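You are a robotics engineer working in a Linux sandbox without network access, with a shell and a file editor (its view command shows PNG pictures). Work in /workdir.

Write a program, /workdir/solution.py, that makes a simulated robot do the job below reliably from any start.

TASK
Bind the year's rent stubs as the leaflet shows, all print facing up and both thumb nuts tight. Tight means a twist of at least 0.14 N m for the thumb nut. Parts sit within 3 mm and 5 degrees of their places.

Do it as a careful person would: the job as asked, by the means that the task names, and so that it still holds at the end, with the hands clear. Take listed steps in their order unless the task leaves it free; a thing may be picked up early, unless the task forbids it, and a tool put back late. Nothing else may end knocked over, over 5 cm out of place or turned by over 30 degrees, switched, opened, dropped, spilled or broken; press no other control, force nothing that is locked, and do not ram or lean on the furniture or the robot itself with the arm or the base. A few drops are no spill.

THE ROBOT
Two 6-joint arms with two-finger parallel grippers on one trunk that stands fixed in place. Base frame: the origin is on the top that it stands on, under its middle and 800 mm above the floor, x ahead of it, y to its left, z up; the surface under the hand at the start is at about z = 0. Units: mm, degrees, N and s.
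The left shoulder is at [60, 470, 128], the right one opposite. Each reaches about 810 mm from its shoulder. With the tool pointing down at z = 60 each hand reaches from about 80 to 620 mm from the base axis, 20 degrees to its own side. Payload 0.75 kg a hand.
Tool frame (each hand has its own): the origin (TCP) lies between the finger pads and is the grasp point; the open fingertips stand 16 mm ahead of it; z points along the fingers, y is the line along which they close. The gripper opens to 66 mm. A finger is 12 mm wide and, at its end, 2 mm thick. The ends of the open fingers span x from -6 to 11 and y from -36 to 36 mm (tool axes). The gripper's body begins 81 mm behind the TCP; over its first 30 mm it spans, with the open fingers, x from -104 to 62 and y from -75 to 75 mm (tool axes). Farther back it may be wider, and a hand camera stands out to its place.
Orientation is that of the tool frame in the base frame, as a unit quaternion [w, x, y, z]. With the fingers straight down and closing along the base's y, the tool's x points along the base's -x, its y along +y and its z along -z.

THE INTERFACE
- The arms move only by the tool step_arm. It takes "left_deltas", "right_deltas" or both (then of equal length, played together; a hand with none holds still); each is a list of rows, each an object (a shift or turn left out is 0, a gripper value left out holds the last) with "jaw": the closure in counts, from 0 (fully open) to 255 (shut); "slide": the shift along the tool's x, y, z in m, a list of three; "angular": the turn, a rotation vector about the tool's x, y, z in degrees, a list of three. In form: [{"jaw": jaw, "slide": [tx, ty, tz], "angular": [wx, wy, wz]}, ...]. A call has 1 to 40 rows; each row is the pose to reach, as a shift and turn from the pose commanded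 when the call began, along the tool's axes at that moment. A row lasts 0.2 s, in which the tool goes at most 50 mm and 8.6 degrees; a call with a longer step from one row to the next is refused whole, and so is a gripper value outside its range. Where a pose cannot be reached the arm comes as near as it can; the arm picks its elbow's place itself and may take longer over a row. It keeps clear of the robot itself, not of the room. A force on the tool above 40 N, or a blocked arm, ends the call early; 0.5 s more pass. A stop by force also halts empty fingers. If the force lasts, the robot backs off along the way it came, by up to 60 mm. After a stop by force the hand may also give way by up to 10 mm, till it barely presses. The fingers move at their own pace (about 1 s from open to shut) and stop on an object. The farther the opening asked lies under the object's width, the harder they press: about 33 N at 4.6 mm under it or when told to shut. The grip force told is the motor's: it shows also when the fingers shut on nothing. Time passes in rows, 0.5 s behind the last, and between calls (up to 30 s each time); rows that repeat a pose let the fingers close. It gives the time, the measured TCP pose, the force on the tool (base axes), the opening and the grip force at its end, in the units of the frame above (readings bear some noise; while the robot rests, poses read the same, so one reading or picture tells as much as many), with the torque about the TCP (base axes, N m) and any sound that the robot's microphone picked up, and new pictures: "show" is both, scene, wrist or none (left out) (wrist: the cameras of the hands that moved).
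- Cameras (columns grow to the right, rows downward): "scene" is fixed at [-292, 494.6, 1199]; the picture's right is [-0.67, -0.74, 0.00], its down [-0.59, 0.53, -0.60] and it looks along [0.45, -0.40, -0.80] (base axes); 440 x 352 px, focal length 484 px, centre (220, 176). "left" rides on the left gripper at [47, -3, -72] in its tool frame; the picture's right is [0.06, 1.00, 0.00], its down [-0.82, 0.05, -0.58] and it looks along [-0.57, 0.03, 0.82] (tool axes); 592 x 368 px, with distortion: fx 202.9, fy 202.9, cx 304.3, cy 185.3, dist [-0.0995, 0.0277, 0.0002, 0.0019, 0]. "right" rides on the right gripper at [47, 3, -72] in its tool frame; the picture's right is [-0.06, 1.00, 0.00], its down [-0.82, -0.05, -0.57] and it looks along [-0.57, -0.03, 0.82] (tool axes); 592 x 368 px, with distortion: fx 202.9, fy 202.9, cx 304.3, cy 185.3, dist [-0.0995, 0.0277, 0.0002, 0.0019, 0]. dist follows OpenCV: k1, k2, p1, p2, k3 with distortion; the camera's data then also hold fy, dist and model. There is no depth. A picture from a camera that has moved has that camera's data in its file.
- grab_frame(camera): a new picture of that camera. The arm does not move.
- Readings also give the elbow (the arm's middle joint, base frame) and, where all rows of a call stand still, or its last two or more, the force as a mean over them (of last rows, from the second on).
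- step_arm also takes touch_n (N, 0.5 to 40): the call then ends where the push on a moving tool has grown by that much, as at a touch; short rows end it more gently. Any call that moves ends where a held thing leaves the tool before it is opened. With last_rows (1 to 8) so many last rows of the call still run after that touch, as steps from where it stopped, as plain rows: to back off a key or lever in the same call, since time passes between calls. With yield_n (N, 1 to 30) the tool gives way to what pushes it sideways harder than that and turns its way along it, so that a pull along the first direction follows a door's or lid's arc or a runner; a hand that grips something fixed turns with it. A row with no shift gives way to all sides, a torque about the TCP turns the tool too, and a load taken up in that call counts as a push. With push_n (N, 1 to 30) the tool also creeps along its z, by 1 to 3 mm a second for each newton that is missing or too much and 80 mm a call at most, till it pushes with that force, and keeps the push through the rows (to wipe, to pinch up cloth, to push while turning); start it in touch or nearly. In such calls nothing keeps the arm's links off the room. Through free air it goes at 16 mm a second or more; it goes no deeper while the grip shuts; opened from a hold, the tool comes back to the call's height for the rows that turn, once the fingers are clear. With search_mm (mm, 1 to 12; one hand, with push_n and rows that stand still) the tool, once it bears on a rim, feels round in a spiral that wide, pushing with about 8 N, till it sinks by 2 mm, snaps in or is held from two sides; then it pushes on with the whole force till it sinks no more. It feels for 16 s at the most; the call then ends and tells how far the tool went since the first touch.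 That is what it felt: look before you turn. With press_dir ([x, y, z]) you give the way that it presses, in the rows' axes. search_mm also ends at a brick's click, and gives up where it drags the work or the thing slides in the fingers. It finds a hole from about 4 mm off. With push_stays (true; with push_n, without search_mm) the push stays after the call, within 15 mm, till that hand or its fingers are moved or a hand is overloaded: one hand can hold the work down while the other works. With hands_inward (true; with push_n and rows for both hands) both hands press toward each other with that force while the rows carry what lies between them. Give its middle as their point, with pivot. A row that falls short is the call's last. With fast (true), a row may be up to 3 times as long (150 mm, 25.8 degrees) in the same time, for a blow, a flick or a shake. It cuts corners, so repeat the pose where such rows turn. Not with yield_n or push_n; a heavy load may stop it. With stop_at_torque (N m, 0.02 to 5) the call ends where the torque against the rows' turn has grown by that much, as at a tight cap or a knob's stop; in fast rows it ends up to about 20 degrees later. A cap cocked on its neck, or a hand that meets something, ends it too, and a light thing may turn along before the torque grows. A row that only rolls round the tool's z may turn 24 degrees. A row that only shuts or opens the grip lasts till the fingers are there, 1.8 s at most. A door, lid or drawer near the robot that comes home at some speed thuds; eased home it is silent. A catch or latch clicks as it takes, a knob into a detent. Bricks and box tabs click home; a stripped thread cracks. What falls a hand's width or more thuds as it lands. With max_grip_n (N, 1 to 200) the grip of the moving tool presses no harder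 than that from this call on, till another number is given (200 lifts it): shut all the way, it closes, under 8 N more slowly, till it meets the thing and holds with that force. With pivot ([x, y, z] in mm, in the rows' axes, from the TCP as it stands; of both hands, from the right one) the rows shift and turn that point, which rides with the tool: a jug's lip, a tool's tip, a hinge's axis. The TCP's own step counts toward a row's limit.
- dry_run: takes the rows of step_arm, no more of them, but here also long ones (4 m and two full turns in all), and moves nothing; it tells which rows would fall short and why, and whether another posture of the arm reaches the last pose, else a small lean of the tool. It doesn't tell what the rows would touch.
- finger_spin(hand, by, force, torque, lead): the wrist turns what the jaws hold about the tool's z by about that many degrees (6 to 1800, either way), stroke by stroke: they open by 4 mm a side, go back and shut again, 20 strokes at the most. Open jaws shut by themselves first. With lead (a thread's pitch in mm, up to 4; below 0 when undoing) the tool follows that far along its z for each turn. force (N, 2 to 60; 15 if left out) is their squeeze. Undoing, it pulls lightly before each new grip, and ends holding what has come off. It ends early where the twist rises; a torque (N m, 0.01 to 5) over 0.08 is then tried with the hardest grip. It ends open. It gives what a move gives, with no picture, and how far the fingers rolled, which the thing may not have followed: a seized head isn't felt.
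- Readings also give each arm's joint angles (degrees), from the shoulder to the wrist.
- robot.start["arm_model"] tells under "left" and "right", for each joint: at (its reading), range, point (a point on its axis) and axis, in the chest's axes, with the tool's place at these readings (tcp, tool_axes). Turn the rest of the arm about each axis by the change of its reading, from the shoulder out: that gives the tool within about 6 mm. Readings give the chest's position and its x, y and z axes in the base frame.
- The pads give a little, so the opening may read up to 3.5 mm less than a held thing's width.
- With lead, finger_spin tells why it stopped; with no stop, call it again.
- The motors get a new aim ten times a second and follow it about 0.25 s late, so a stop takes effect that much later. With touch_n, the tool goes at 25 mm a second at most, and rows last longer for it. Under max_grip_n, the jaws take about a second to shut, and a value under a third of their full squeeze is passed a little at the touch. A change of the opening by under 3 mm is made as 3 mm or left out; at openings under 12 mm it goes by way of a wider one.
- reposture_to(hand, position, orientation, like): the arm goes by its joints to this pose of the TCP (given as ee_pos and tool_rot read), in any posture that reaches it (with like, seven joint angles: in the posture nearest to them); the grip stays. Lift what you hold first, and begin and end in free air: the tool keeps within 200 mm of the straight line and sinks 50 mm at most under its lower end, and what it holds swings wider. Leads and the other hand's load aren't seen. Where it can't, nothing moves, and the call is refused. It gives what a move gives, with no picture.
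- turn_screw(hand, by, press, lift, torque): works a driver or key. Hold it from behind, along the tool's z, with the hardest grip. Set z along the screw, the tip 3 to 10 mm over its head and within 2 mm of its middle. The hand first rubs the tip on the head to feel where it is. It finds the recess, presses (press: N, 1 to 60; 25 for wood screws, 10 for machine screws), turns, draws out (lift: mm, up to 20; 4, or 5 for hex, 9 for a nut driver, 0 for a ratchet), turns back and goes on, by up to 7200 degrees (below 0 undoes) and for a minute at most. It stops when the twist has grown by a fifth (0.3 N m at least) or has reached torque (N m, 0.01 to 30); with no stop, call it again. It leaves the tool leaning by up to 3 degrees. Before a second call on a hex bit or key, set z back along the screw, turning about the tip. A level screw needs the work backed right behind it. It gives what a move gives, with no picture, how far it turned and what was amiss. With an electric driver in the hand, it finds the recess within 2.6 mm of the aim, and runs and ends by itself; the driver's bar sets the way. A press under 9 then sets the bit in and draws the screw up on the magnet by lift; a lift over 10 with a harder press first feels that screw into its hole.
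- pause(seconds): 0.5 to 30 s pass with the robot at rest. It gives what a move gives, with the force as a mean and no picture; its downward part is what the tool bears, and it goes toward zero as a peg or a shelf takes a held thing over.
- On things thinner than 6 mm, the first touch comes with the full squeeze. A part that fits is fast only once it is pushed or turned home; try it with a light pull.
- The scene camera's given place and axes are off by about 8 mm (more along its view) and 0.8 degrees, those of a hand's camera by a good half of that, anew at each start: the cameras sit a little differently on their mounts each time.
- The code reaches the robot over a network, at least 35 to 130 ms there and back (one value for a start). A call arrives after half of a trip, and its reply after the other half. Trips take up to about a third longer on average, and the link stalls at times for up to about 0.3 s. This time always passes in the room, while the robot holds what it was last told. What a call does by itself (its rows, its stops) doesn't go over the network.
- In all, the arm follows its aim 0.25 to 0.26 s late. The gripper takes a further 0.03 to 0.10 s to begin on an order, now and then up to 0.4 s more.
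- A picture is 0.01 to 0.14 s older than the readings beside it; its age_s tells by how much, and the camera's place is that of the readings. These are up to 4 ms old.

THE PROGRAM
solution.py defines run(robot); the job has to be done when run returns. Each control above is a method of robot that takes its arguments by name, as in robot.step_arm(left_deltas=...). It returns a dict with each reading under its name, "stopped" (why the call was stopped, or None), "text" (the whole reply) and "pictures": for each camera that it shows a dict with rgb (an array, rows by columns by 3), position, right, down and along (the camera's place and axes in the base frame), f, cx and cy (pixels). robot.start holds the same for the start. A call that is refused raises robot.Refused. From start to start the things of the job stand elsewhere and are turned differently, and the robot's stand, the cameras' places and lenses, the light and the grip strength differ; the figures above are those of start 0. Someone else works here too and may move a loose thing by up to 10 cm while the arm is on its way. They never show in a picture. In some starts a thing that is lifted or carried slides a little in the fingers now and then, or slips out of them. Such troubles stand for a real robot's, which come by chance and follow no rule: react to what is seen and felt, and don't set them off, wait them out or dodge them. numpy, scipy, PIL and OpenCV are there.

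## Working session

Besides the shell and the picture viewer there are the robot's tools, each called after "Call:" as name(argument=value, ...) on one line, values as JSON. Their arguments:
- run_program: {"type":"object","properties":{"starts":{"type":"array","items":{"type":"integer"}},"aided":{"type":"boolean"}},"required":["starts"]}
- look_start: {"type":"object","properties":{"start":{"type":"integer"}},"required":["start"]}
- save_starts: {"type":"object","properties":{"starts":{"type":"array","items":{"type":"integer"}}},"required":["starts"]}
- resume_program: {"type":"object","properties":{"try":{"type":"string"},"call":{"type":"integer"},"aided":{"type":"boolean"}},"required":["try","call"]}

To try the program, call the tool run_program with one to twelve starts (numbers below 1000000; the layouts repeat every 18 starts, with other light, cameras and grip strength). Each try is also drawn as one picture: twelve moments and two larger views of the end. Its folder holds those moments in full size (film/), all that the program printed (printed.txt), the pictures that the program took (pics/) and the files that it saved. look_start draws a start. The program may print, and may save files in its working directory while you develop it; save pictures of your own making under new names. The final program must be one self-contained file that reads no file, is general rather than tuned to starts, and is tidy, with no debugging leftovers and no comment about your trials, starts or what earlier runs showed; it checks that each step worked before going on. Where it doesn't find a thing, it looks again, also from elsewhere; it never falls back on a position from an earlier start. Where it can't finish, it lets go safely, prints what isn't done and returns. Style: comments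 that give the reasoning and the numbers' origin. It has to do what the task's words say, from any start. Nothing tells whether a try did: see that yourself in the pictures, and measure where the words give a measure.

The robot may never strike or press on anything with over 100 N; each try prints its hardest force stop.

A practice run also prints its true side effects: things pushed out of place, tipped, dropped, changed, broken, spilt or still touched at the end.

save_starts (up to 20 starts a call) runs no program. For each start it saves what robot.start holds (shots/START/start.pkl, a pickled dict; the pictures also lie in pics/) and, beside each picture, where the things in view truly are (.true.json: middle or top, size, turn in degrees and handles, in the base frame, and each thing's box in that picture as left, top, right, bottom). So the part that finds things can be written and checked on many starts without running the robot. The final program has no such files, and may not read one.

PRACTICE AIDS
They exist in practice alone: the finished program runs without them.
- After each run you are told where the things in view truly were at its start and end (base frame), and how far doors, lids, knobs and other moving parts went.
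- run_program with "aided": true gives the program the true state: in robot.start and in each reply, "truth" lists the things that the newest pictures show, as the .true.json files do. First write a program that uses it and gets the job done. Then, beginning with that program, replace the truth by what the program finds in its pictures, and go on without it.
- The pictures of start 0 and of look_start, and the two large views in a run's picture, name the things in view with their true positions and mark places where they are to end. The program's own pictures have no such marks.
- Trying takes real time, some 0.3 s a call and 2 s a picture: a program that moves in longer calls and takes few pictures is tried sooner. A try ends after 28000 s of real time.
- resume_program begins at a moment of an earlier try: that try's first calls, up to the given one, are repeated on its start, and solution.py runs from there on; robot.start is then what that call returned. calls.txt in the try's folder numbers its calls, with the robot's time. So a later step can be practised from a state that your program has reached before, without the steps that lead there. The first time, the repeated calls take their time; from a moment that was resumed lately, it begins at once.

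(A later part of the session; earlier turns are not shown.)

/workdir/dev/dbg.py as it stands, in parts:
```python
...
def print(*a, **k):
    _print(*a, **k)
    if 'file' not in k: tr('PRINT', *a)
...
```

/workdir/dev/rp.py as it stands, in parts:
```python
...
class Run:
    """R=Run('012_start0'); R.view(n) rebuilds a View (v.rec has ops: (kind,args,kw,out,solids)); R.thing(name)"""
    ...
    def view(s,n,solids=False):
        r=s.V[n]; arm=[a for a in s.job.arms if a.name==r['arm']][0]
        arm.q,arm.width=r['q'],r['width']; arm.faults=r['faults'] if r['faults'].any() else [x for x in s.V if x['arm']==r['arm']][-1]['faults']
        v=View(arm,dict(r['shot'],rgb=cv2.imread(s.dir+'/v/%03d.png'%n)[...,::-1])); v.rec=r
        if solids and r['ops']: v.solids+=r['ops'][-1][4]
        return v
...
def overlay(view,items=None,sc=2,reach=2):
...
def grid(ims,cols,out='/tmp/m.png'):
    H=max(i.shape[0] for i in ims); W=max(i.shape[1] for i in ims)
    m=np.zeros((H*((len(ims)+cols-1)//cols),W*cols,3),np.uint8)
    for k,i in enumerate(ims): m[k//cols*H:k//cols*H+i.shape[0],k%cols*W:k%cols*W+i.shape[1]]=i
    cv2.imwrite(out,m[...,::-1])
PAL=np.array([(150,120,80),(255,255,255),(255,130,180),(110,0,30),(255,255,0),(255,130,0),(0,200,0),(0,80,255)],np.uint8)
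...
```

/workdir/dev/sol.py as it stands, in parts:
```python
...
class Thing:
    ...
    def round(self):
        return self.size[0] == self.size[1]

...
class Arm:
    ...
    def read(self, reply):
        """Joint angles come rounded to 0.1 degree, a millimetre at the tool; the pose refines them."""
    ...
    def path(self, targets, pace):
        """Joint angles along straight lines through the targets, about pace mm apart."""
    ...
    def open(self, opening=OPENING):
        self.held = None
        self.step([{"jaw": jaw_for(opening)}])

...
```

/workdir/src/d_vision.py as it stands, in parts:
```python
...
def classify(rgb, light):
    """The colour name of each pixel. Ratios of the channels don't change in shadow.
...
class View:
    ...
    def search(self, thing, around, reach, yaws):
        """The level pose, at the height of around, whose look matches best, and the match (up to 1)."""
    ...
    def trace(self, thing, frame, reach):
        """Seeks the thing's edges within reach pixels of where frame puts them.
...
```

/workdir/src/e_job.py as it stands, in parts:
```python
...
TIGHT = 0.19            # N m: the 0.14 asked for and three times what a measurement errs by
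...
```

```bash
cd /workdir; cat > dev/sum.py <<'E'
import sys,re,glob
for f in sorted(glob.glob('/workdir/runs/%s*/trace.txt'%sys.argv[1])):
    out=[]
    for l in open(f):
        n=l.split()[0]
        if '== add' in l: w=re.findall(r"'(.*)'",l)[0].split(); out.append('\n ' * 0+' |'+w[0][:2]+w[-1][:2]+'@'+n)
        elif 'SUNK' in l:
            s=float(l.split()[-1]); out.append('x' if s<.7 else '.' if s<=4 else '+')
        elif 'left the tool' in l: out.append(' DROP@'+n)
        elif 'TEXT' in l: out.append(' T@'+n)
        elif 'INPLACE' in l and float(l.split()[-1])<.88: out.append(' ip'+l.split()[-1])
        elif 'STROKE' in l: out.append('S' if 'True' in l else 's')
        elif '==' in l and not re.search('== (take|thread|survey|hold_down)',l): out.append(' '+l.split()[3][:5]+('@'+n if 'tigh' in l else ''))
        elif 'PRINT' in l and 'cpu' not in l: out.append(' >>'+l[18:60].strip())
    print(f.split('/')[3],''.join(out))
E
python dev/sum.py 028
```

```text
028_start1  bring |pibl@67 shift DROP@82 find.+ |pidi@108+ |yebl@133.+ |yedi@154+ |grbl@176.+ |grdi@196 draw_ >>Stopped: the green divider is out of reach give_
028_start13  bring |pibl@67 shift.+ |pidi@95.+ |yebl@115.+ |yedi@135.+ |grbl@159.+ |grdi@183.+ |blbl@203.+ |bldi@224.+ |coco@245x.+ |clba@273 find+ |rinu@295 findx.+ |lenu@324 findxx.+ tight@366sssssssS tight@477sssssss DROP@587sS tight@642 find >>Stopped: the cover wasn't found. Not done: give_
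028_start14  bring |pibl@67 shift+ |pidi@92.+ |yebl@112+ |yedi@132.+ |grbl@155 draw_ shift.+ |grdi@185 draw_ shift.+ |blbl@222+ |bldi@241.+ |coco@262.+ |clba@284 find+ |rinu@306 find find findx find find find find find.+ |lenu@365 find.+ tight@386sssssss DROP@491s DROP@511sS tight@550 find find find >>Stopped: the clamp bar wasn't found on the give_
028_start2  bring |pibl@67 shift+ |pidi@93.+ |yebl@116x.+ |yedi@143.+ |grbl@163 draw_ shift shift shift shift shift.+ |grdi@223 shift shift draw_ >>Stopped: the green divider is out of reach give_
028_start4  bring |pibl@67 shift.+ |pidi@97+ |yebl@117.+ |yedi@140+ |grbl@159.+ |grdi@183.+ |blbl@204.+ |bldi@225+ |coco@243+ |clba@263 find.+ |rinu@286 find.+ |lenu@310 find.+ tight@334sssssss DROP@451s find >>Stopped: the cover wasn't found. Not done: give_
028_start9  bring |pibl@67 shift+ |pidi@92 DROP@100 findxxxxxxxxxx put_b find.+ |yebl@214.+ |yedi@237.+ |grbl@258 DROP@266 find shift push_ shift shift+ |grdi@314 draw_ shift DROP@333 find push_ shift shift DROP@362 shift DROP@374 >>Stopped: the green divider couldn't be pic give_
```

```bash
cd /workdir && cat > dev/t.sh <<'E'
#!/bin/bash
# t.sh RUN from to [grep -v pattern]: trace lines, compact
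awk -v a=$2 -v b=$3 '$1>=a && $1<=b {$2=""; print}' /workdir/runs/$1/trace.txt | grep -Ev "${4:-ZZZ}" | sed -E 's/([0-9]\.[0-9])[0-9]+([] ])/\1\2/g; s/\. / /g; s/\[ /[/g; s/ \]/]/g; s/\.\]/]/g' | cut -c1-150
E
chmod +x dev/t.sh; awk '/== tighten/{f=1} f' runs/028_start4/trace.txt | awk '{$2="";print}' | cut -c1-150 | grep -v "roll -165" | head -120 | tail -100
```

```text
349  roll 55 -> 54.3 twist 0.10 push -4.1 w 20.7 [225.87 -18.72 88.4 ]
350  roll 165 -> 164.2 twist 0.14 push 4.6 w 20.7 [225.37 -20.34 87.96]
351  STROKE False [-0.02 -0.01 0.02] fric 0.111
353  v101 fit right thumb nut z 80.9 d [-0.12 -0.08 0. 0. 0. -0. ] share 0.64
354  move r [225. -20. 88.] err [ 0.45 -0.39 -2.7 -0.24 -0.01 0.62] F [3.4, 10.4, 0.0] w 39.8
355  move r [225. -20. 88.] err [ 0.24 -0.42 -1.8 -0.24 0.05 -0.12] F [0.2, -0.8, -3.5] w 39.8
356  move r [225. -20. 88.] err [ 0.53 0.39 -0.97 -0.09 -0.05 -0.15] F [1.6, 5.2, -2.0] w 39.8
357  shut 20.5
358  roll -61 -> -61.9 twist 0.10 push -0.3 w 20.5 [225.89 -19.12 87.84]
359  roll 40 -> 39.2 twist 0.11 push -0.6 w 20.5 [225.89 -19.13 87.63]
360  roll 142 -> 140.9 twist 0.16 push -0.6 w 20.5 [225.69 -18.84 87.44]
361  roll 165 -> 164.3 twist 0.10 push 0.4 w 20.5 [225.49 -18.93 87.44]
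362  STROKE False [-0.01 0.02 -0.02 -0.01 0.04 -0.01] fric 0.114
364  v102 fit right thumb nut z 80.1 d [-0.45 -1.37 0. 0. 0. -0. ] share 0.67
365  move r [225. -20. 87.] err [-0.06 1.26 1.6 0.34 -0.01 0.14] F [1.2, 1.0, 2.3] w 40.5
366  move r [225. -20. 87.] err [-0.44 0.36 0.27 0.23 0.01 -0.08] F [1.6, 1.3, 3.4] w 40.5
367  shut 19.3
368  roll -74 -> -74.8 twist 0.10 push -5.6 w 19.3 [222.96 -18.57 87.04]
369  roll 15 -> 14.5 twist 0.09 push -4.4 w 19.3 [223.27 -18.36 86.94]
370  roll 125 -> 124.4 twist 0.10 push -0.8 w 19.3 [223.69 -20.64 86.7 ]
371  roll 165 -> 164.2 twist 0.15 push -2.4 w 19.3 [224. -20.84 86.7 ]
372  STROKE False [ 0.05 -0.01 -0.01 -0.02 -0.01 0.03] fric 0.113
374  v103 fit right thumb nut z 79.4 d [-0.45 0.13 0. 0. 0. -0. ] share 0.64
375  move r [224. -21. 86.] err [-0.05 -1.76 -1.34 -0.24 0.11 -0.16] F [2.6, 2.3, 1.9] w 40.2
376  move r [224. -21. 86.] err [-0.14 -1.94 -1.85 -0.26 0.12 -0.16] F [-2.4, -6.6, -0.3] w 40.2
377  move r [224. -21. 86.] err [ 0.25 -0.74 0.27 -0.07 0.02 -0.14] F [-2.9, -8.0, -1.1] w 40.2
378  shut 20.5
379  roll -67 -> -67.0 twist 0.12 push -3.5 w 20.5 [220.55 -18.99 86.62]
380  roll 32 -> 31.4 twist 0.10 push -4.3 w 20.5 [221.34 -18.99 86.32]
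381  roll 131 -> 130.0 twist 0.12 push -2.4 w 20.5 [221.98 -21.27 86.28]
382  roll 165 -> 164.3 twist 0.10 push 0.2 w 20.2 [221.89 -21.27 86.28]
383  STROKE False [-0.01 0.03 0.01 -0.02 0. -0.01] fric 0.113
385  v104 fit right thumb nut z 78.7 d [-0.44 0.2 0. 0. 0. -0. ] share 0.62
386  move r [221. -21. 86.] err [ 0.62 1.51 2.46 0.29 0.24 -0.1 ] F [4.5, 9.5, -0.3] w 40.2
387  move r [221. -21. 86.] err [-0.49 0.38 0.31 0.12 -0.11 -0.05] F [4.1, 9.4, -0.4] w 40.2
388  shut 20.7
389  roll -55 -> -55.8 twist 0.10 push -0.2 w 20.7 [219.64 -19.32 86.02]
390  roll 55 -> 54.0 twist 0.09 push -0.6 w 20.7 [220.04 -19.9 85.91]
391  roll 165 -> 164.1 twist 0.13 push 0.2 w 20.7 [220.06 -21.39 85.58]
392  STROKE False [-0.02 0. -0.01 -0.01 -0.02 0.01] fric 0.113
394  v105 fit right thumb nut z 77.9 d [-0.55 -0.11 0. 0. 0. -0. ] share 0.67
395  move r [220. -22. 85.] err [ 0.74 0.8 1.84 0.09 -0.23 0.5 ] F [1.0, 4.5, 1.2] w 39.8
396  move r [220. -22. 85.] err [-0.04 0.32 0.24 0.1 -0.05 -0.03] F [1.5, 4.1, 1.4] w 39.8
397  shut 20.0
398  roll -55 -> -56.2 twist 0.13 push -4.1 w 20.0 [217.72 -19.33 85.02]
399  roll 54 -> 53.0 twist 0.10 push -2.9 w 19.6 [218.04 -20.32 84.8 ]
400  roll 163 -> 162.0 twist 0.09 push -2.4 w 19.3 [217.74 -20.72 84.79]
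401  STROKE False [-0.01 -0.02 0.01 0.02 -0.01 -0.02] fric 0.113
403  v106 fit right thumb nut z 77.2 d [-0.25 -0.84 0. 0. 0. -0. ] share 0.70
404  move r [217. -22. 84.] err [ 0.06 0.24 0.17 0. 0.01 -0.04] F [4.0, 9.4, -0.4] w 40.5
405  shut 20.2
406  roll -56 -> -56.6 twist 0.20 push -0.8 w 19.3 [217.74 -20.7 83.6 ]
407  roll 11 -> 9.5 twist 0.23 push -0.3 w 19.3 [217.34 -20.51 83.61]
408  roll 55 -> 54.4 twist 0.28 push -0.5 w 19.3 [216.14 -20.42 83.61]
416  mean twist 0.120
417  roll 100 -> 99.2 twist 0.25 push 0.2 w 19.3 [215.32 -20.33 83.8 ]
425  mean twist 0.142
426  roll 145 -> 143.9 twist 0.30 push 0.2 w 19.3 [213.99 -20.17 83.68]
434  mean twist 0.182
435  roll 165 -> 163.6 twist 0.39 push -0.1 w 19.3 [213.58 -19.97 83.49]
443  mean twist 0.158
444  STROKE False [0.08 0.12 0.01 0.03 0.07 0.05] fric 0.113
446  v107 fit right thumb nut z 76.9 d [-0.41 -1.13 0. 0. 0. -0. ] share 0.65
447  move r [213. -21. 84.] err [-1.33 0.78 1.46 -0.1 -0.12 0.53] F [3.0, 3.8, 1.3] w 40.2
448  move r [213. -21. 84.] err [-0.59 0.32 0.66 -0.06 -0. 0.1 ] F [0.6, 4.3, 1.1] w 40.2
449  shut 20.5
450  roll -89 -> -90.0 twist 0.05 push -1.9 w 19.8 [208.63 -20.12 84.36]
451  TEXT step_arm stopped in row 5 (right hand): the held thing left the tool; the commanded pose is now the measured one
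451  roll -14 -> -14.1 twist -0.02 push 3.1 w 0.0 [216.19 -30.02 84.36] STOPPED
452  STROKE False [ 0.12 0.01 0.03 0.07 0.05 -0.07] fric 0.113
454  v108 fit right thumb nut z 76.9 d [0. 0. 0. 0. 0. 0.] share 0.00
455  move r [216. -30. 84.] err [ 3.5 -1.66 5.83 0.48 -0.62 -0.37] F [4.8, 6.1, 4.9] w 39.6
456  move r [216. -30. 84.] err [ 4.32 -0.36 4.36 0.65 -0.43 -0.23] F [-1.4, -7.9, 5.8] w 39.3
457  move r [216. -30. 84.] err [ 4.41 -0.15 4.05 0.53 -0.39 -0.23] F [2.3, -4.3, 10.8] w 39.3
458  shut 0.0
460  move r [220. -32. 120.] err [-2.99 1.37 -7.3 -0.81 0.38 0.29] F [0.0, -0.1, -4.7] w 40.0
462  move r [222. 21. 115.] err [ -5.94 0.1 -10.36 -0.81 0.59 0.56] F [1.4, 2.1, 1.5] w 66.0
463  v109 search cover [ 178.85 26.94 -100.11] match 0.40
463  v109 fit clamp bar z 63.4 d [-0.04 -1.34 -0. 0. -0. -0.88] share 0.60
463  == find ['right', 'cover']
464  move r [187. 19. 220.] err [-2.86 0.84 -8.23 -0.71 0.13 0.34] F [-1.9, -9.2, -4.0] w 66.0
465  v110 search cover [ 176.85 24.94 -102. ] match 0.53
466  move r [ 210. -200. 220.] err [-0.12 1.94 -1.99 -0.27 0.21 0.02] F [2.3, 6.4, 2.1] w 66.0
467  v111 search cover [ 128. -378. 132.] match 0.31
468  move r [ 320. -200. 220.] err [-0.27 1.05 -4.8 -0.63 0.51 0.09] F [-5.3, -5.1, -3.3] w 66.0
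469  v112 search cover [ 540. -254. 174.] match 0.24
470  move r [250. -40. 220.] err [-1.94 2.04 -2.98 -0.3 0.44 0.23] F [-3.7, -11.5, -5.0] w 66.0
471  v113 search cover [180. 26. -96.] match 0.32
472  move r [ 260. -340. 220.] err [-0.58 0.21 -0.91 -0.08 0.12 -0.09] F [4.9, 3.9, 2.0] w 66.0
473  v114 search cover [ 266. -506. 96.] match 0.50
474  move r [ 140. -160. 220.] err [-2.31 2.31 -3.14 -0.33 0.53 0.3 ] F [-0.6, -6.4, -3.6] w 66.0
475  v115 search cover [160. 28. 78.] match 0.49
476  move r [ 220. -300. 180.] err [ 0.54 -0.45 -0.09 0.04 -0.29 -0.14] F [2.0, 2.1, 1.1] w 66.0
477  move l [266. 159. 119.] err [ 5.08 1.64 9.5 -0.72 -0.28 0.26] F [-1.5, 0.5, -5.8] w 0.0
478  move l [220. 300. 180.] err [ 3.98 2.46 8.47 -1.48 -0.3 0.1 ] F [4.4, -3.6, 3.3] w 0.0
478  PRINT Stopped: the cover wasn't found. Not done: tightening the thumb nuts.
478  == give_up []
480  move l [220. 300. 180.] err [ 2.94 1.73 4.42 -0.89 0.09 -0.21] F [1.2, 0.3, 2.9] w 40.0
482  move r [ 220. -300. 180.] err [-0.07 0.85 -1.82 -0.14 0.42 0.05] F [-3.0, -2.4, -3.2] w 66.0
482  PRINT cpu 36
```

```bash
cd /workdir && cat > /tmp/t.py <<'E'
import pickle,numpy as np
from scipy.spatial.transform import Rotation
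for run in ('028_start4','028_start13','028_start14'):
    L,V,S=pickle.load(open(f'runs/{run}/log.pkl','rb')); print('\n',run,end='')
    first=[c for n,c,b in S.values() if n=='tighten'][0]; arm='right'
    for i,(n,kw,r) in enumerate(L):
        if i<first or n=='grab_frame': continue
        if n=='step_arm': arm='left' if 'left_deltas' in kw else 'right'
        w,x,y,z=r[arm+'_tool_rot']; R=Rotation.from_quat([x,y,z,w]).as_matrix(); t=round(-100*R[:,2]@r[arm+'_ft_torque'])
        if n=='pause': print(t,end=' ')
        elif n=='step_arm':
            rows=kw[arm+'_deltas']
            if rows[0].get('jaw')==255 and 'slide' not in rows[0]: print('\n',i,arm[0],'grip',r[arm+'_finger_force'],end=': '); g=1
            elif 'slide' in rows[0] and (15<r[arm+'_width']<25 or r['stopped']): print('[%d] %d%s'%(r[arm+'_joint angles'][6],t,'!' if r['stopped'] else ''),end=' ')
E
python /tmp/t.py
```

```text
 028_start4
 347 r grip 32.7: [-55] 9 [54] 10 [164] 14 
 357 r grip 33.0: [-61] 10 [39] 11 [140] 16 [164] 10 
 367 r grip 32.7: [-74] 10 [14] 9 [124] 10 [164] 15 
 378 r grip 33.1: [-67] 12 [31] 10 [130] 12 [164] 10 
 388 r grip 33.2: [-55] 10 [54] 9 [164] 13 
 397 r grip 33.1: [-56] 13 [53] 10 [162] 9 
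 405 r grip 33.0: [-56] 20 [9] 23 [54] 28 14 12 11 13 11 11 13 11 [99] 25 15 14 14 14 14 16 12 16 [143] 30 20 18 19 19 17 16 20 16 [163] 39 15 16 17 18 18 16 13 13 
 449 r grip 32.9: [-90] 5 [-14] -2! 
 458 r grip 23.3: 
 028_start13
 380 r grip 26.1: [-56] 11 [54] 9 [164] 9 
 388 r grip 26.1: [-56] 11 [54] 7 [162] 9 
 396 r grip 25.9: [-57] 10 [52] 9 [162] 10 
 404 r grip 26.1: [-55] 6 [54] 8 [164] 15 
 412 r grip 26.1: [-82] 17 [-10] 9 [61] 9 [132] 14 [164] 9 
 422 r grip 26.4: [-76] 12 [12] 16 [87] 10 [162] 13 
 431 r grip 26.4: [-91] 14 [-3] 23 13 17 19 13 17 12 17 16 [76] 28 16 20 16 16 14 13 14 15 [156] 35 19 16 14 15 13 16 11 13 
 464 r grip 26.3: [-87] 55 47 41 46 37 41 39 38 36 
 490 l grip 25.4: [55] 8 [-54] 8 [-164] 10 
 499 l grip 25.4: [55] 11 [-52] 11 [-162] 8 
 507 l grip 26.0: [57] 8 [-48] 8 [-158] 10 
 516 l grip 26.5: [55] 9 [-54] 11 [-160] 9 
 524 l grip 26.4: [59] 11 [-45] 7 [-149] 8 [-164] 15 
 533 l grip 25.9: [80] 4 [-4] 7 [-89] 8 [-164] 12 
 542 l grip 25.9: [61] 10 [-41] 14 [-127] 21 [-164] 26 12 10 13 9 14 11 8 12 
 559 l grip 26.6: [123] 29 16 13 11 11 11 11 13 11 [80] 32 13 12 14 13 15 17 9 12 [-13] 29 25 21 22 22 21 21 20 14 [-59] 1! 
 592 l grip 20.4: 
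 602 l grip 26.4: [120] 30 24 26 26 27 22 21 20 14 [84] 30 30 27 24 27 21 25 24 20 [64] 30 27 25 25 24 27 20 15 20 [44] 37 35 34 28 35 31 33 33 32 
 028_start14
 400 r grip 33.0: [-55] 6 [54] 13 [150] 9 [164] 12 
 409 r grip 33.1: [-66] 6 [35] 10 [137] 11 [164] 6 
 420 r grip 33.1: [-60] 8 [44] 8 [154] 11 
 429 r grip 32.7: [-55] 7 [52] 8 [160] 7 
 437 r grip 33.0: [-55] 13 [38] 9 [132] 3 [164] 8 
 447 r grip 33.4: [-55] 12 [42] 14 [132] 9 [164] 7 
 456 r grip 33.1: [-75] 14 [10] 12 [94] 22 16 11 14 13 12 7 10 6 [163] 31 18 15 13 13 13 8 12 11 
 481 r grip 33.2: [-71] 36 17 15 12 11 12 14 16 16 [17] 3! 
 498 r grip 24.2: 
 510 r grip 32.6: [-78] 9! 
 516 r grip 25.4: 
 528 r grip 32.8: [-77] 34 24 21 27 25 22 25 23 24 [-51] 39 36 33 31 30 29 32 27 29 
```

```bash
cd /workdir && cat > /tmp/t.py <<'E'
import sys; sys.path.insert(0,'/workdir/dev')
from rp import *
L,V,S=pickle.load(open(f'runs/025_start0/log.pkl','rb'))
t=L[84][2]['truth']; print(type(t), t.keys() if isinstance(t,dict) else '')
print([x for x in (t['things'] if isinstance(t,dict) else t) if 'nut' in x['name']])
for run,name,rng in (('028_start4','right',list(range(405,412))+list(range(416,420))+list(range(425,429))+list(range(434,438))),('028_start13','right',range(464,470))):
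    R=Run(run); arm=[a for a in R.job.arms if a.name==name][0]
    for i in rng:
        n,kw,r=R.L[i]; arm.read(r); print(i,n[:4],r['time_s'],arm.q,'%.2f'%arm.twist,r[name+'_force'],r[name+'_width'],'L',r['left_ee_pos'],r['left_force'])
E
python /tmp/t.py
```

```text
<class 'list'> 
[{'name': 'thumb nut', 'centre': [220.0, 46.0, 71.0], 'size': [22.0, 22.0, 14.0], 'yaw': -106.0, 'tilt': 0, 'foot_top_z': [64.0, 78.0]}, {'name': 'thumb nut', 'centre': [216.0, -34.0, 69.0], 'size': [22.0, 22.0, 14.0], 'yaw': 120.0, 'tilt': 0, 'foot_top_z': [62.0, 77.0]}]
405 step 621.4 [  70.2    26.79   80.23   -1.18   73.99 -164.3 ] -0.07 [3.4, 11.2, -0.1] 20.2 L [231.8, 87.8, 25.7] [-1.7, 2.6, 8.4]
406 step 623.4 [ 70.17  26.82  80.24  -1.19  73.91 -56.64] 0.20 [0.4, 1.0, -0.8] 19.3 L [231.8, 87.8, 25.7] [-1.4, 2.4, 8.2]
407 step 624.7 [70.2  26.81 80.24 -1.11 73.9   9.47] 0.23 [0.7, 2.9, -0.3] 19.3 L [231.8, 87.8, 25.7] [-2.3, 2.3, 7.9]
408 step 626.0 [70.26 26.81 80.24 -0.89 73.99 54.38] 0.28 [-1.2, -4.2, -0.5] 19.3 L [231.7, 87.8, 25.8] [-3.2, 1.5, 8.2]
409 paus 627.0 [70.34 26.82 80.24 -1.08 74.   54.88] 0.14 [0.1, -1.1, 0.1] 19.3 L [231.7, 87.8, 25.8] [-1.7, 2.0, 8.6]
410 paus 628.1 [70.34 26.82 80.24 -1.08 74.   54.88] 0.12 [0.1, -1.3, -0.4] 19.3 L [231.7, 87.8, 25.8] [-1.6, 2.2, 8.8]
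411 paus 629.1 [70.33 26.82 80.24 -1.06 74.   54.93] 0.11 [-1.0, -1.6, 0.0] 19.3 L [231.7, 87.8, 25.8] [-1.7, 2.8, 9.0]
416 paus 634.3 [70.34 26.82 80.24 -1.07 74.   54.98] 0.11 [-1.1, -2.7, -0.1] 19.3 L [231.7, 87.8, 25.8] [-1.5, 2.9, 7.7]
417 step 635.6 [70.4  26.79 80.25 -1.   74.03 99.22] 0.25 [-0.5, -1.3, 0.2] 19.3 L [231.7, 87.8, 25.7] [-2.9, 2.4, 8.2]
418 paus 636.6 [70.44 26.78 80.26 -1.04 74.04 99.62] 0.15 [-2.0, -4.5, 0.3] 19.3 L [231.7, 87.8, 25.7] [-1.9, 1.9, 8.5]
419 paus 637.6 [70.44 26.78 80.26 -1.04 74.04 99.62] 0.14 [-2.1, -3.1, -0.7] 19.3 L [231.7, 87.8, 25.7] [-1.8, 2.3, 8.8]
425 paus 643.9 [70.44 26.78 80.26 -1.06 74.04 99.68] 0.16 [-1.8, -3.5, 0.1] 19.3 L [231.7, 87.8, 25.8] [-1.7, 2.6, 8.4]
426 step 645.2 [ 70.59  26.79  80.26  -1.1   74.08 143.91] 0.30 [-1.8, -3.1, 0.2] 19.3 L [231.7, 87.8, 25.7] [-0.7, 2.9, 7.9]
427 paus 646.3 [ 70.59  26.79  80.26  -1.09  74.08 144.23] 0.20 [-1.3, -3.9, 0.1] 19.3 L [231.7, 87.8, 25.7] [-2.0, 2.6, 8.4]
428 paus 647.3 [ 70.6   26.79  80.26  -1.09  74.08 144.24] 0.18 [-2.7, -3.6, -0.4] 19.3 L [231.7, 87.8, 25.7] [-2.9, 2.6, 8.2]
434 paus 653.7 [ 70.6   26.79  80.26  -1.1   74.08 144.29] 0.16 [-1.6, -3.5, -0.6] 19.3 L [231.7, 87.8, 25.8] [-1.5, 2.4, 8.4]
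435 step 654.7 [ 70.58  26.83  80.24  -0.93  74.07 163.57] 0.39 [-1.3, 1.7, -0.1] 19.3 L [231.7, 87.9, 25.7] [-1.9, 3.0, 9.4]
436 paus 655.7 [ 70.56  26.82  80.25  -0.88  74.06 164.18] 0.15 [0.5, 1.2, 0.4] 19.3 L [231.7, 87.9, 25.7] [-2.1, 3.5, 8.7]
437 paus 656.8 [ 70.56  26.82  80.25  -0.88  74.06 164.18] 0.16 [0.8, 1.3, -0.5] 19.3 L [231.7, 87.9, 25.7] [-2.4, 3.5, 8.7]
464 step 681.4 [  68.56   20.49   89.93    0.97   71.77 -164.42] 0.09 [2.5, 3.5, 1.8] 19.6 L [214.6, 63.8, 16.9] [-1.2, 3.6, 10.1]
465 step 683.0 [ 68.66  20.49  89.93   0.71  72.24 -87.34] 0.55 [-1.7, -3.8, 1.2] 18.5 L [214.5, 63.8, 16.9] [-0.6, 3.8, 10.4]
466 paus 684.0 [ 68.67  20.5   89.91   0.79  72.3  -86.86] 0.47 [-1.2, -3.5, 1.2] 18.5 L [214.6, 63.9, 16.8] [-1.5, 4.3, 11.8]
467 paus 685.1 [ 68.66  20.48  89.94   0.81  72.27 -86.81] 0.41 [-2.3, -3.7, 0.9] 18.5 L [214.6, 63.9, 16.8] [-0.8, 4.5, 11.4]
468 paus 686.1 [ 68.64  20.48  89.94   0.85  72.27 -86.72] 0.46 [-0.7, -2.5, 0.8] 18.5 L [214.6, 63.9, 16.8] [-0.9, 4.3, 11.9]
469 paus 687.1 [ 68.64  20.48  89.94   0.85  72.27 -86.72] 0.37 [-0.9, -3.3, 0.6] 18.5 L [214.7, 63.9, 16.8] [-1.5, 5.2, 11.8]
```

```bash
cd /workdir
cat > /tmp/t.py <<'E'
import sys; sys.path.insert(0,'/workdir/dev')
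from rp import *
R=Run('028_start4'); ims=[]
for n in (109,110):
    v=R.view(n); ims+=[v.rgb,PAL[classify(cv2.GaussianBlur(v.rgb,(3,3),.6).astype(np.float32),v.light)]]
grid(ims,2)
E
python /tmp/t.py
```

```text
(no output)
```

View /tmp/m.png

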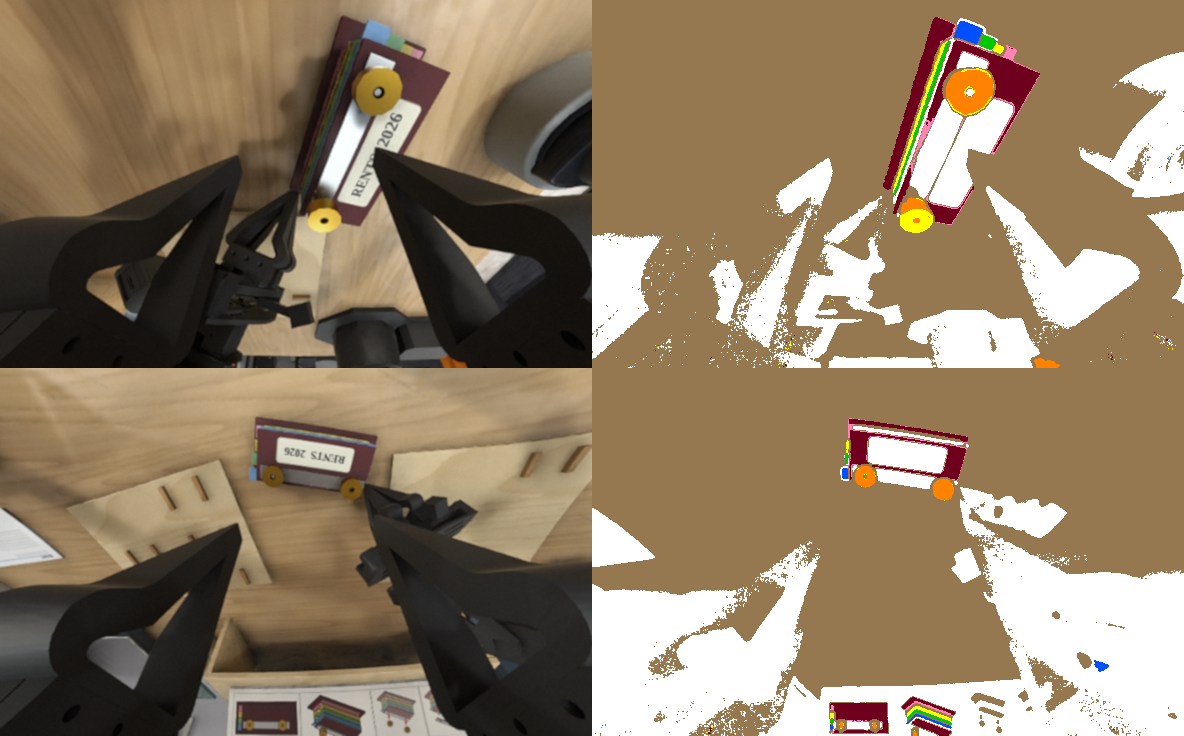

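```bash
cd /workdir && for r in 4 13 14; do echo start $r; grep -A1 "search cover" runs/028_start$r/trace.txt | grep -v "^--" | awk '/search cover/{printf "%s m%s ",$3,$NF} /fit clamp/{printf "s%s | ",$NF}'; echo; done; grep -h "search.*nut" runs/028_start14/trace.txt | cut -c1-100; cat > /tmp/t.py <<'E'
import sys; sys.path.insert(0,'/workdir/dev')
from rp import *
ims=[]
for run in ('028_start14','028_start13','028_start4'):
  R=Run(run); k=0
  for r in R.V:
    if len(r['ops'])>=2 and r['ops'][-1][1][0]=='clamp bar' if r['ops'] and isinstance(r['ops'][-1][1][0],str) else False:
      if r['stack']>=11 and r['ops'][-1][3][1]<.62 and k<2:
        k+=1; v=R.view(r['n'],True); im=overlay(v,[(R.job.bar,r['ops'][-1][3][0])],2)[:500,400:850]; cv2.putText(im,run[4:]+' v%d'%r['n'],(5,15),0,.5,(0,255,0)); ims.append(im)
grid(ims,4)
E
python /tmp/t.py
```

```text
start 4
v72 m0.90 v87 m0.36 s0.94 | v94 m0.34 s0.97 | v98 m0.46 s0.97 | v99 m0.43 s1.00 | v109 m0.40 s0.60 | v110 m0.53 v111 m0.31 v112 m0.24 v113 m0.32 v114 m0.50 v115 m0.49 
start 13
v75 m0.87 v92 m0.35 s0.98 | v94 m0.34 s0.92 | v101 m0.34 s1.00 | v103 m0.34 s0.93 | v105 m0.33 s1.00 | v109 m0.42 s0.94 | v110 m0.44 s1.00 | v119 m0.45 s1.00 | v120 m0.42 s1.00 | v130 m0.49 s0.73 | v132 m0.13 s0.00 | v133 m0.33 v134 m0.49 v135 m0.33 v136 m0.46 v137 m0.32 v138 m0.35 
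start 14
v74 m0.90 v89 m0.39 s0.58 | v90 m0.58 v91 m0.38 s0.58 | v92 m0.59 v93 m0.38 s0.62 | v95 m0.37 s0.56 | v96 m0.58 v97 m0.38 s0.56 | v98 m0.59 v99 m0.38 s0.58 | v100 m0.59 v101 m0.38 s0.57 | v102 m0.59 v103 m0.39 s0.56 | v104 m0.59 v105 m0.39 s0.62 | v112 m0.36 s0.65 | v116 m0.50 s0.78 | v117 m0.47 s1.00 | v127 m0.46 s1.00 | v130 m0.47 s1.00 | v132 m0.13 s0.00 | v133 m0.47 v134 m0.36 v135 m0.24 v136 m0.63 v137 m0.45 s0.00 | v138 m0.58 v139 m0.45 s0.00 | v140 m0.58 
 308  492.7 v86 search right thumb nut [218. 166. -90.] match 0.97
 310  497.3 v87 search right thumb nut [218. 168. -90.] match 0.96
 367  589.6 v109 search left thumb nut [206. 204. -90.] match 0.87
 369  594.2 v110 search left thumb nut [206. 206. -90.] match 0.96
```

View /tmp/m.png

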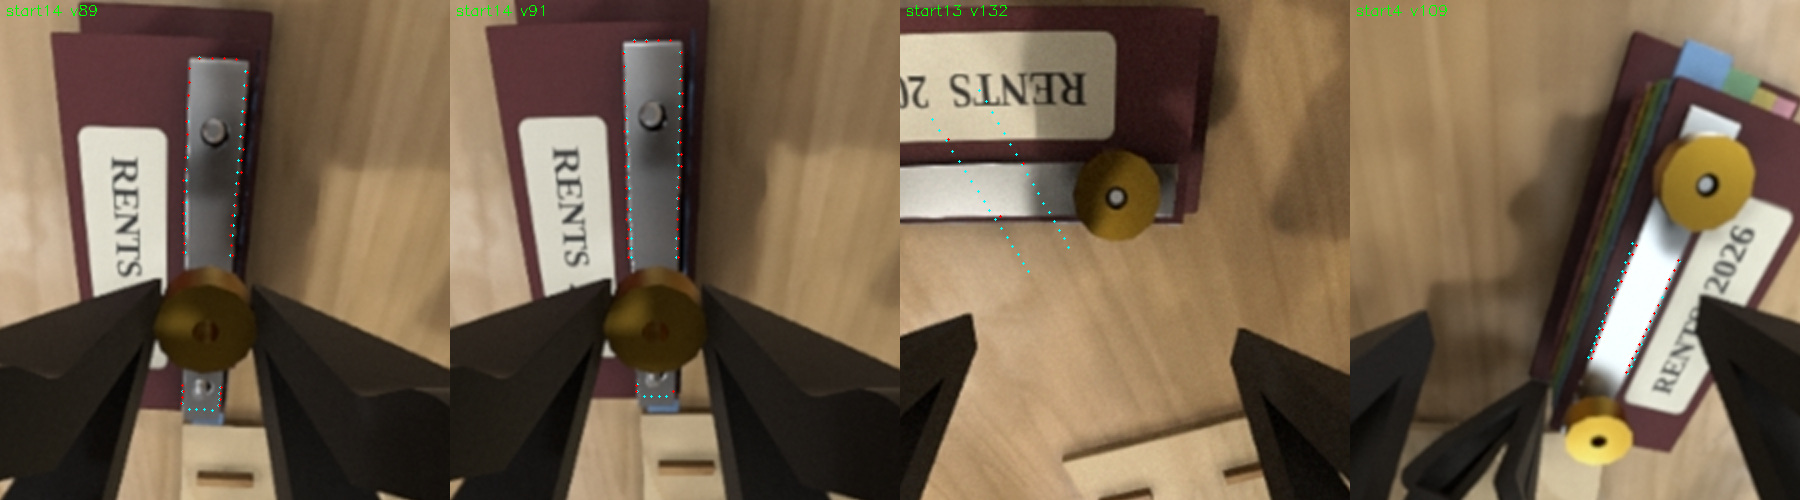

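```bash
cd /workdir && dev/t.sh 028_start13 477 489 "search|fit"; dev/t.sh 028_start13 490 650 "search|fit|mean|move|shut|STROKE|roll -165" | awk '{print $1,$3,$(NF-2),$(NF-1)}' | tr '\n' ';'; echo; dev/t.sh 028_start13 587 603 "mean|STROKE"; python - <<'E'
import pickle
L,V,S=pickle.load(open('/workdir/runs/028_start13/log.pkl','rb'))
for i in (484,500,540,560,586,587,600,638): print(i,L[i][2].get('right_ee_pos'),L[i][2].get('right_force'))
E
```

```text
477  move l [220 300 180] err [0.5 -1.3 2.1 -0.4 -0.4 -0] F [3.7, -3.1, 2.6] w 0.0
477  == tighten ['left thumb nut']
477  == hold_down ['right']
478  move r [217 -19 115] err [-2.1 -2.9 -3.5 -0.6 0.1 0.1] F [-2.7, -5.0, 0.2] w 65.5
480  move r [272 -142 119] err [1.0 0.5 1.0 -0.0 -0.3 0.0] F [4.1, 5.1, 0.3] w 0.0
481  move r [225 -96 26] err [0.5 -0.7 -0.9 -0.2 -0.2 -0.0] F [0.8, 0.1, 3.1] w 0.0
482  move r [223 -93 16] err [1 -0.5 4.4 0.1 -0.1 0.0] F [1.4, -4.0, 11.5] w 0.0
483  move l [209 -19 115] err [-1.0 1.9 -3.3 0.5 0.2 -0.2] F [-2.2, 9.6, -2.3] w 66.1
485  move l [209 27 112] err [1.8 -0.8 0.0 -0.1 0.0 0.1] F [3.0, -10.8, -0.4] w 40.0
486  roll -165 -> 164.3 twist -0.0 push 2.8 w 40.0 [211.6 23.5 109.1]
488  move l [208 24 89] err [0.4 -1.0 1.5 -0.2 -0.0 0.1] F [0.6, -1.3, 2.0] w 40.0
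489  move l [208 24 89] err [0.2 -0.7 0.4 -0.1 -0.0 0.0] F [0.8, -0.5, 3.1] w 40.0
491 -55 [207.7 24.1;492 55 [207.8 24.1;493 165 [207.8 24.2;500 -55 [207.7 25.0;501 53 [207.2 25.0;502 163 [207.7 25.8;508 -58 [208.1 25.4;509 49 [206.5 25.0;510 159 [206.5 26.4;517 -55 [207.1 25.6;518 55 [206.0 25.2;519 161 [206.4 26.6;525 -58 [206.4 26.0;526 46 [205.9 25.8;527 151 [205.9 26.7;528 165 [206.0 26.7;534 -80 [206.4 26.4;535 5 [205.3 25.3;536 90 [204.9 26.3;537 165 [205.5 27.1;543 -61 [206.9 26.3;544 43 [205.4 26.0;545 129 [205.8 28.0;546 165 [207.2 28.7;560 -122 [208.7 28.1;569 -79 [209.1 27.5;578 15 [213.0 33.3;587 step_arm the measured;587 60 38.4 80.6];603 -120 [243.3 17.9;612 -83 [243.2 17.5;621 -64 [243.0 17.9;630 -44 [241.9 17.2;642 tighten ['right thumb;642 hold_down == hold_down;644 find find ['left',;
587  TEXT step_arm stopped in row 3 (left hand): the held thing left the tool; the commanded pose is now the measured one
587  roll 60 -> -59.9 twist 0.0 push 1.6 w 0.0 [221.3 38.4 80.6] STOPPED
589  roll -165 -> 164.5 twist -0.0 push -3.6 w 40.0 [217.8 39.0 91.1]
590  v129 fit left thumb nut z 76.9 d [0 0 0 0 0 0] share 0.00
591  move l [221 38 84] err [-0.4 0.9 -0.9 0.2 0.0 0.2] F [1.7, -10.1, -1.2] w 40.0
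592  shut 0.0
594  move l [222 40 120] err [-0.3 -0.2 -2.2 0.2 0.2 -0.0] F [0.7, -0.7, -3.4] w 40.0
596  move l [210 -13 115] err [0.1 0.5 -1.4 0.1 -0.2 0.0] F [1.1, -1.4, 3.0] w 66.1
597  v130 search cover [216.6 -13.0 -107.4] match 0.49
597  v130 fit clamp bar z 63.4 d [0.0 2.0 -0 -0 0 -1.0] share 0.73
598  move l [246 20 114] err [0.5 0.1 -0.6 0.0 0.1 -0.0] F [3.5, -9.9, 0.1] w 40.0
599  roll -165 -> 164.2 twist -0.0 push 0.8 w 40.0 [246.8 18.7 102.6]
600  v131 fit left thumb nut z 76.9 d [2.8 -1.5 0 0 -0 -0] share 0.78
601  move l [243 18 84] err [0.1 0.4 0.1 -0.1 0.0 0.1] F [-0.2, -0.7, 3.0] w 40.0
602  shut 21.0
603  roll -120 -> 120.7 twist 0.3 push -0.3 w 19.6 [243.3 17.9 83.0]
484 None None
500 [222.2, -90.1, 24.6] [-0.1, -0.8, 7.3]
540 None None
560 [220.3, -88.9, 24.7] [-0.8, 0.5, 8.4]
586 [219.9, -90.0, 24.4] [0.1, -2.5, 11.3]
587 [219.8, -91.1, 24.7] [-0.9, -1.2, 1.3]
600 None None
638 [221.6, -91.8, 24.8] [0.1, -0.8, 0.2]
```

```bash
cd /workdir && cat > solution.py <<'E'
import numpy as np
def run(robot):
    tot=[0]
    def truth():
        t=robot.grab_frame(camera='right')['truth']; print('  T',round(tot[0]),[(x['centre'][2],x['yaw']) for x in t if x['name'] in ('thumb nut','binder back')])
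    def go(step,n,rows=1,**k):
        out=[]
        for _ in range(n):
            r=robot.step_arm(right_deltas=[{'angular':[0,0,step*(i+1)/rows]} for i in range(rows)],**k); tot[0]+=step
            out.append('%d%s'%(round(100*r['right_ft_torque'][2]),'!' if r['stopped'] else ''))
            if r['right_width']<10: break
        print(step,rows,k,' '.join(out),'| q',r['right_joint angles'][6],r['right_ee_pos'],r['right_width'],r['stopped'])
    def wait(n): print('wait',[round(100*robot.pause(seconds=.5)['right_ft_torque'][2]) for _ in range(n)])
    truth(); go(.4,16); truth(); go(2,8); wait(2); truth(); go(10,3); wait(2); go(10,2,10); wait(2); truth()
    go(20,2); go(.4,14); wait(3); truth(); go(2,6); wait(2); go(20,3); go(.4,14); wait(3); truth(); go(-2,8); truth()
E
```

```text
(no output)
```

Call:
resume_program(try="028_start4", call=416, aided=true)

```text
start 4: the program ran to its end; ended at 710 s after 97 calls; force stops 0; side effects: binder back is still touched; binder nut0 is still touched; picture: runs/029_start4/film.png
truly, at the start (base frame, mm): binder back middle [268.0, 31.0, 37.0], turned 122.0 degrees; stub block middle [370.0, 341.0, 14.0], turned -87.0 degrees; divider middle [401.0, -276.0, 16.0], turned -81.0 degrees; stub block middle [293.0, 201.0, 14.0], turned -87.0 degrees; divider middle [298.0, -154.0, 16.0], turned -81.0 degrees; stub block middle [376.0, 205.0, 14.0], turned -87.0 degrees; divider middle [380.0, -141.0, 16.0], turned -81.0 degrees; stub block middle [261.0, 387.0, 14.0], turned 84.0 degrees; divider middle [319.0, -289.0, 16.0], turned -81.0 degrees; binder cover middle [215.0, -163.0, 17.0], turned -81.0 degrees; clamp bar middle [204.0, 334.0, 17.0], turned -87.0 degrees; thumb nut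 middle [208.0, 234.0, 15.0], turned -87.0 degrees; thumb nut middle [211.0, 179.0, 15.0], turned -87.0 degrees; divider board middle [308.0, -219.0, 8.0], turned -81.0 degrees; stub board middle [290.0, 267.0, 8.0], turned -87.0 degrees; binder leaflet middle [618.0, 66.0, 268.0], turned -87.0 degrees
truly, at the end (base frame, mm): binder back middle [209.0, 12.0, 38.0], turned -84.0 degrees; stub block middle [209.0, 13.0, 12.0], turned -84.0 degrees; divider middle [209.0, 7.0, 18.0], turned -84.0 degrees; stub block middle [208.0, 12.0, 25.0], turned -84.0 degrees; divider middle [210.0, 8.0, 31.0], turned -84.0 degrees; stub block middle [209.0, 12.0, 37.0], turned -84.0 degrees; divider middle [210.0, 8.0, 43.0], turned -84.0 degrees; stub block middle [209.0, 13.0, 50.0], turned -84.0 degrees; divider middle [211.0, 8.0, 56.0], turned -84.0 degrees; binder cover middle [210.0, 12.0, 58.0], turned -84.0 degrees; clamp bar middle [225.0, 15.0, 61.0], turned -85.0 degrees; thumb nut middle [229.0, -26.0, 70.0], turned 153.0 degrees; thumb nut middle [221.0, 54.0, 75.0], turned -78.0 degrees; stub board middle [290.0, 267.0, 8.0], turned -87.0 degrees; divider board middle [308.0, -219.0, 8.0], turned -81.0 degrees; top left bench drawer middle [198.0, 370.0, -148.0], slid to 0.0 (shut 0.0, open 450.0)
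truly, parts that move: postage label printer print button slides from 0 (shut) to 2 (open) mm: -0 at the start, -0 to -0 on the way, -0 at the end; punch waste drawer slides from 0 (shut) to 120 (open) mm: 0 at the start, 0 to 0 on the way, 0 at the end; top left bench drawer slides from 0 (shut) to 450 (open) mm: 0 at the start, 0 to 0 on the way, 0 at the end
  T 0 [(37.0, -88.0), (70.0, -98.0), (75.0, -82.0)]
0.4 1 {} 20 20 25 20 24 26 22 18 22 22 18 17 27 17 22 20 | q 60.9 [222.4, -27.0, 81.4] 19.3 None
  T 6 [(37.0, -88.0), (70.0, -104.0), (75.0, -82.0)]
2 1 {} 30 27 28 25 28 25 25 25 | q 77.0 [221.1, -27.0, 81.4] 19.3 None
wait [19, 18]
  T 22 [(37.0, -89.0), (70.0, -120.0), (75.0, -83.0)]
10 1 {} 28 35 28 | q 106.9 [220.3, -26.7, 81.3] 19.3 None
wait [16, 13]
10 10 {} 18 25 | q 126.9 [219.3, -26.6, 81.5] 19.3 None
wait [18, 14]
  T 72 [(37.0, -89.0), (70.0, -169.0), (75.0, -83.0)]
20 1 {} 30 39 | q 166.5 [218.9, -26.5, 81.4] 19.3 None
0.4 1 {} 24 25 21 26 21 21 20 29 21 21 26 17 22 22 | q 172.7 [218.8, -26.5, 81.4] 19.3 None
wait [20, 23, 18]
  T 118 [(37.0, -90.0), (70.0, 146.0), (75.0, -84.0)]
2 1 {} 32 18 13 21 21 12 | q 175.1 [219.6, -26.6, 81.4] 19.3 None
wait [9, 13]
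20 1 {} 6 7 6 | q 175.1 [220.7, -26.7, 81.4] 19.3 None
0.4 1 {} 1 9 12 9 12 8 11 4 6 11 18 13 15 4 | q 175.1 [223.9, -27.3, 81.7] 19.3 None
wait [4, 3, 5]
  T 196 [(39.0, -89.0), (70.0, 141.0), (75.0, -83.0)]
-2 1 {} -20 -10 -16 -17 -24 -17 -24 -25 | q 160.6 [232.2, -28.8, 81.4] 19.3 None
  T 180 [(38.0, -84.0), (70.0, 153.0), (75.0, -78.0)]
```

```bash
cd /workdir
echo "# 2"; dev/t.sh 028_start2 163 243 "search|SUNK|posts" | grep -v "^19[0-9]\|^20[0-9]\|^21[0-9]"
```

```text
# 2
163  move r [220 -300 180] err [0.7 0.4 1.2 0.2 -0.2 0.0] F [2.5, 5.4, 1.5] w 65.9
163  == add ['green stub block']
163  == take ['left', 'green stub block']
163  == draw_out ['left', 'green stub block']
164  move l [295 189 49] err [-0.0 -1.0 -1.5 -0.1 0.2 0.0] F [1.1, -1.0, 3.2] w 65.9
165  move l [295 189 37] err [0.4 -1.1 -0.4 -0.1 0.2 -0.1] F [1.7, -1.8, 3.2] w 65.9
166  move l [375 188 37] err [-0.5 -1.3 -1.0 -0.2 0.0 0.0] F [-7.0, 9.3, 0.7] w 65.9
167  v52 fit green stub block z 18.3 d [-0.7 1.0 -0.7 -0.0 0.2 -0.5] share 1.00
167  == shift ['left', 'green stub block']
169  move l [372 188 23] err [-0.7 0.6 -1.1 -0.2 0.0 0.2] F [-0.4, 1.5, 1.6] w 61.9
170  shut 51.1
171  move l [287 189 23] err [-0.4 -0.4 -2.1 -0.0 0.1 0.0] F [2.2, -2.4, 1.8] w 51.1
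173  move l [295 189 37] err [-0.3 -0.1 -4.2 0.0 0.4 0.0] F [-3.5, 4.6, -1.3] w 65.9
174  move l [287 209 72] err [-0.1 0.3 -0.1 -0.0 0.0 0.0] F [1.3, -1.3, 3.5] w 65.9
175  v53 fit green stub block z 19.3 d [-0.8 0.4 0.2 0 -0.0 -0.5] share 1.00
175  clutter (0, -35.5, 28, 9) 0.24
175  clutter (-38, -35.5, 28, 9) 0.11
175  == shift ['left', 'green stub block']
177  move l [288 239 28] err [-0.1 -0.2 1.7 -0.3 0 0.0] F [0.7, -1.7, 3.5] w 61.9
178  move l [288 239 28] err [-0.4 0.1 -0.6 -0.1 0.1 0.0] F [-3.1, 2.2, 0.7] w 61.9
179  shut 51.7
180  move l [299 238 28] err [-1.2 1.0 -0.3 0.3 0.1 -0.4] F [-1.4, 0.4, 1.8] w 51.7
182  move l [298 208 73] err [-1.5 -0.5 0.3 -0.1 -0.2 0.1] F [0.6, -1.4, 2.3] w 65.5
183  v54 fit green stub block z 19.4 d [-0.4 -0.5 0.3 -0.0 -0.0 -1.2] share 1.00
183  clutter (0, -35.5, 28, 9) 0.46
183  == shift ['left', 'green stub block']
185  move l [299 239 28] err [-0.2 -0.1 0.6 0.1 -0.0 0.0] F [0.2, -0.5, 2.9] w 61.6
186  shut 51.7
187  move l [310 239 28] err [-3.0 1.1 2.1 0.1 0.1 -0.2] F [-5.2, 2.8, 9.5] w 51.7
189  move l [309 209 73] err [0.0 0.2 0.3 -0.0 -0.2 0.0] F [1.8, -0.2, 2.8] w 65.7
220  move l [208 22 120] err [-0.1 0.3 -2.5 0.1 0.0 0.2] F [-0.3, 0.7, -4.7] w 65.9
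221  move l [223 20 115] err [-0.0 1.9 -0.9 0.0 -0.1 0.0] F [-1.5, 3.7, 1.3] w 65.9
222  INPLACE green stub block 0.94
223  move l [220 300 180] err [-0.3 -1.4 0.5 -0.0 -0.0 -0.0] F [3.2, -3.9, 2.3] w 65.9
223  == add ['green divider']
223  == take ['right', 'green divider']
224  move r [348 -186 72] err [0.1 0.1 -0.0 0.0 0.0 -0.0] F [0.2, 0.5, 2.8] w 65.9
225  v63 fit green divider z 16.9 d [0.1 -0.3 0.2 0.0 0.1 -1.6] share 1.00
225  clutter (0, -35.5, 28, 9) 0.47
225  == shift ['right', 'green divider']
227  move r [353 -140 28] err [0.1 0.2 0.4 -0.1 0.1 -0.0] F [0.3, 1.0, 1.7] w 61.9
228  shut 51.7
229  move r [364 -142 28] err [-1.2 -0.0 3.2 0.0 0.1 0.0] F [-5.1, -4.4, 9.0] w 51.7
231  move r [358 -188 73] err [0.6 -0.2 -0.2 0.0 -0.0 -0.0] F [-0.7, 0.3, 3.0] w 65.7
232  v64 fit green divider z 16.9 d [0.3 -0.7 0.3 0.0 0.1 -1.8] share 1.00
232  clutter (0, -35.5, 28, 9) 0.14
232  == shift ['right', 'green divider']
234  move r [364 -142 28] err [0.2 -0.0 0.1 -0.0 0.1 0.1] F [1.0, -1.2, 3.4] w 61.8
235  shut 51.7
236  move r [375 -144 28] err [-0.7 -0.8 3.1 -0.1 0.1 0.1] F [-4.4, -2.9, 9.3] w 51.7
238  move r [368 -189 73] err [0.2 -0.0 -0.1 -0.1 -0.1 -0.0] F [0.5, 0.4, 2.7] w 65.7
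239  v65 fit green divider z 1.8 d [-1.4 -4.2 -14.8 0.1 -0.0 2.6] share 0.63
239  v65 fit green divider z 1.4 d [-0.6 1.4 -0.2 -0.4 0.2 -3.2] share 1.00
239  == draw_out ['right', 'green divider']
239  PRINT Stopped: the green divider is out of reach Not done: green divider, blue stub block, blue divider, cover, clamp bar, right thumb nut, left 
239  == give_up []
241  move l [220 300 180] err [0.0 -0.2 1.1 -0.0 -0.1 -0.0] F [4.6, -4.6, 1.3] w 65.9
243  move r [220 -300 180] err [0.3 0.3 1.5 0.2 -0.3 0.1] F [3.7, 3.2, 1.4] w 65.7
243  PRINT cpu 28
```

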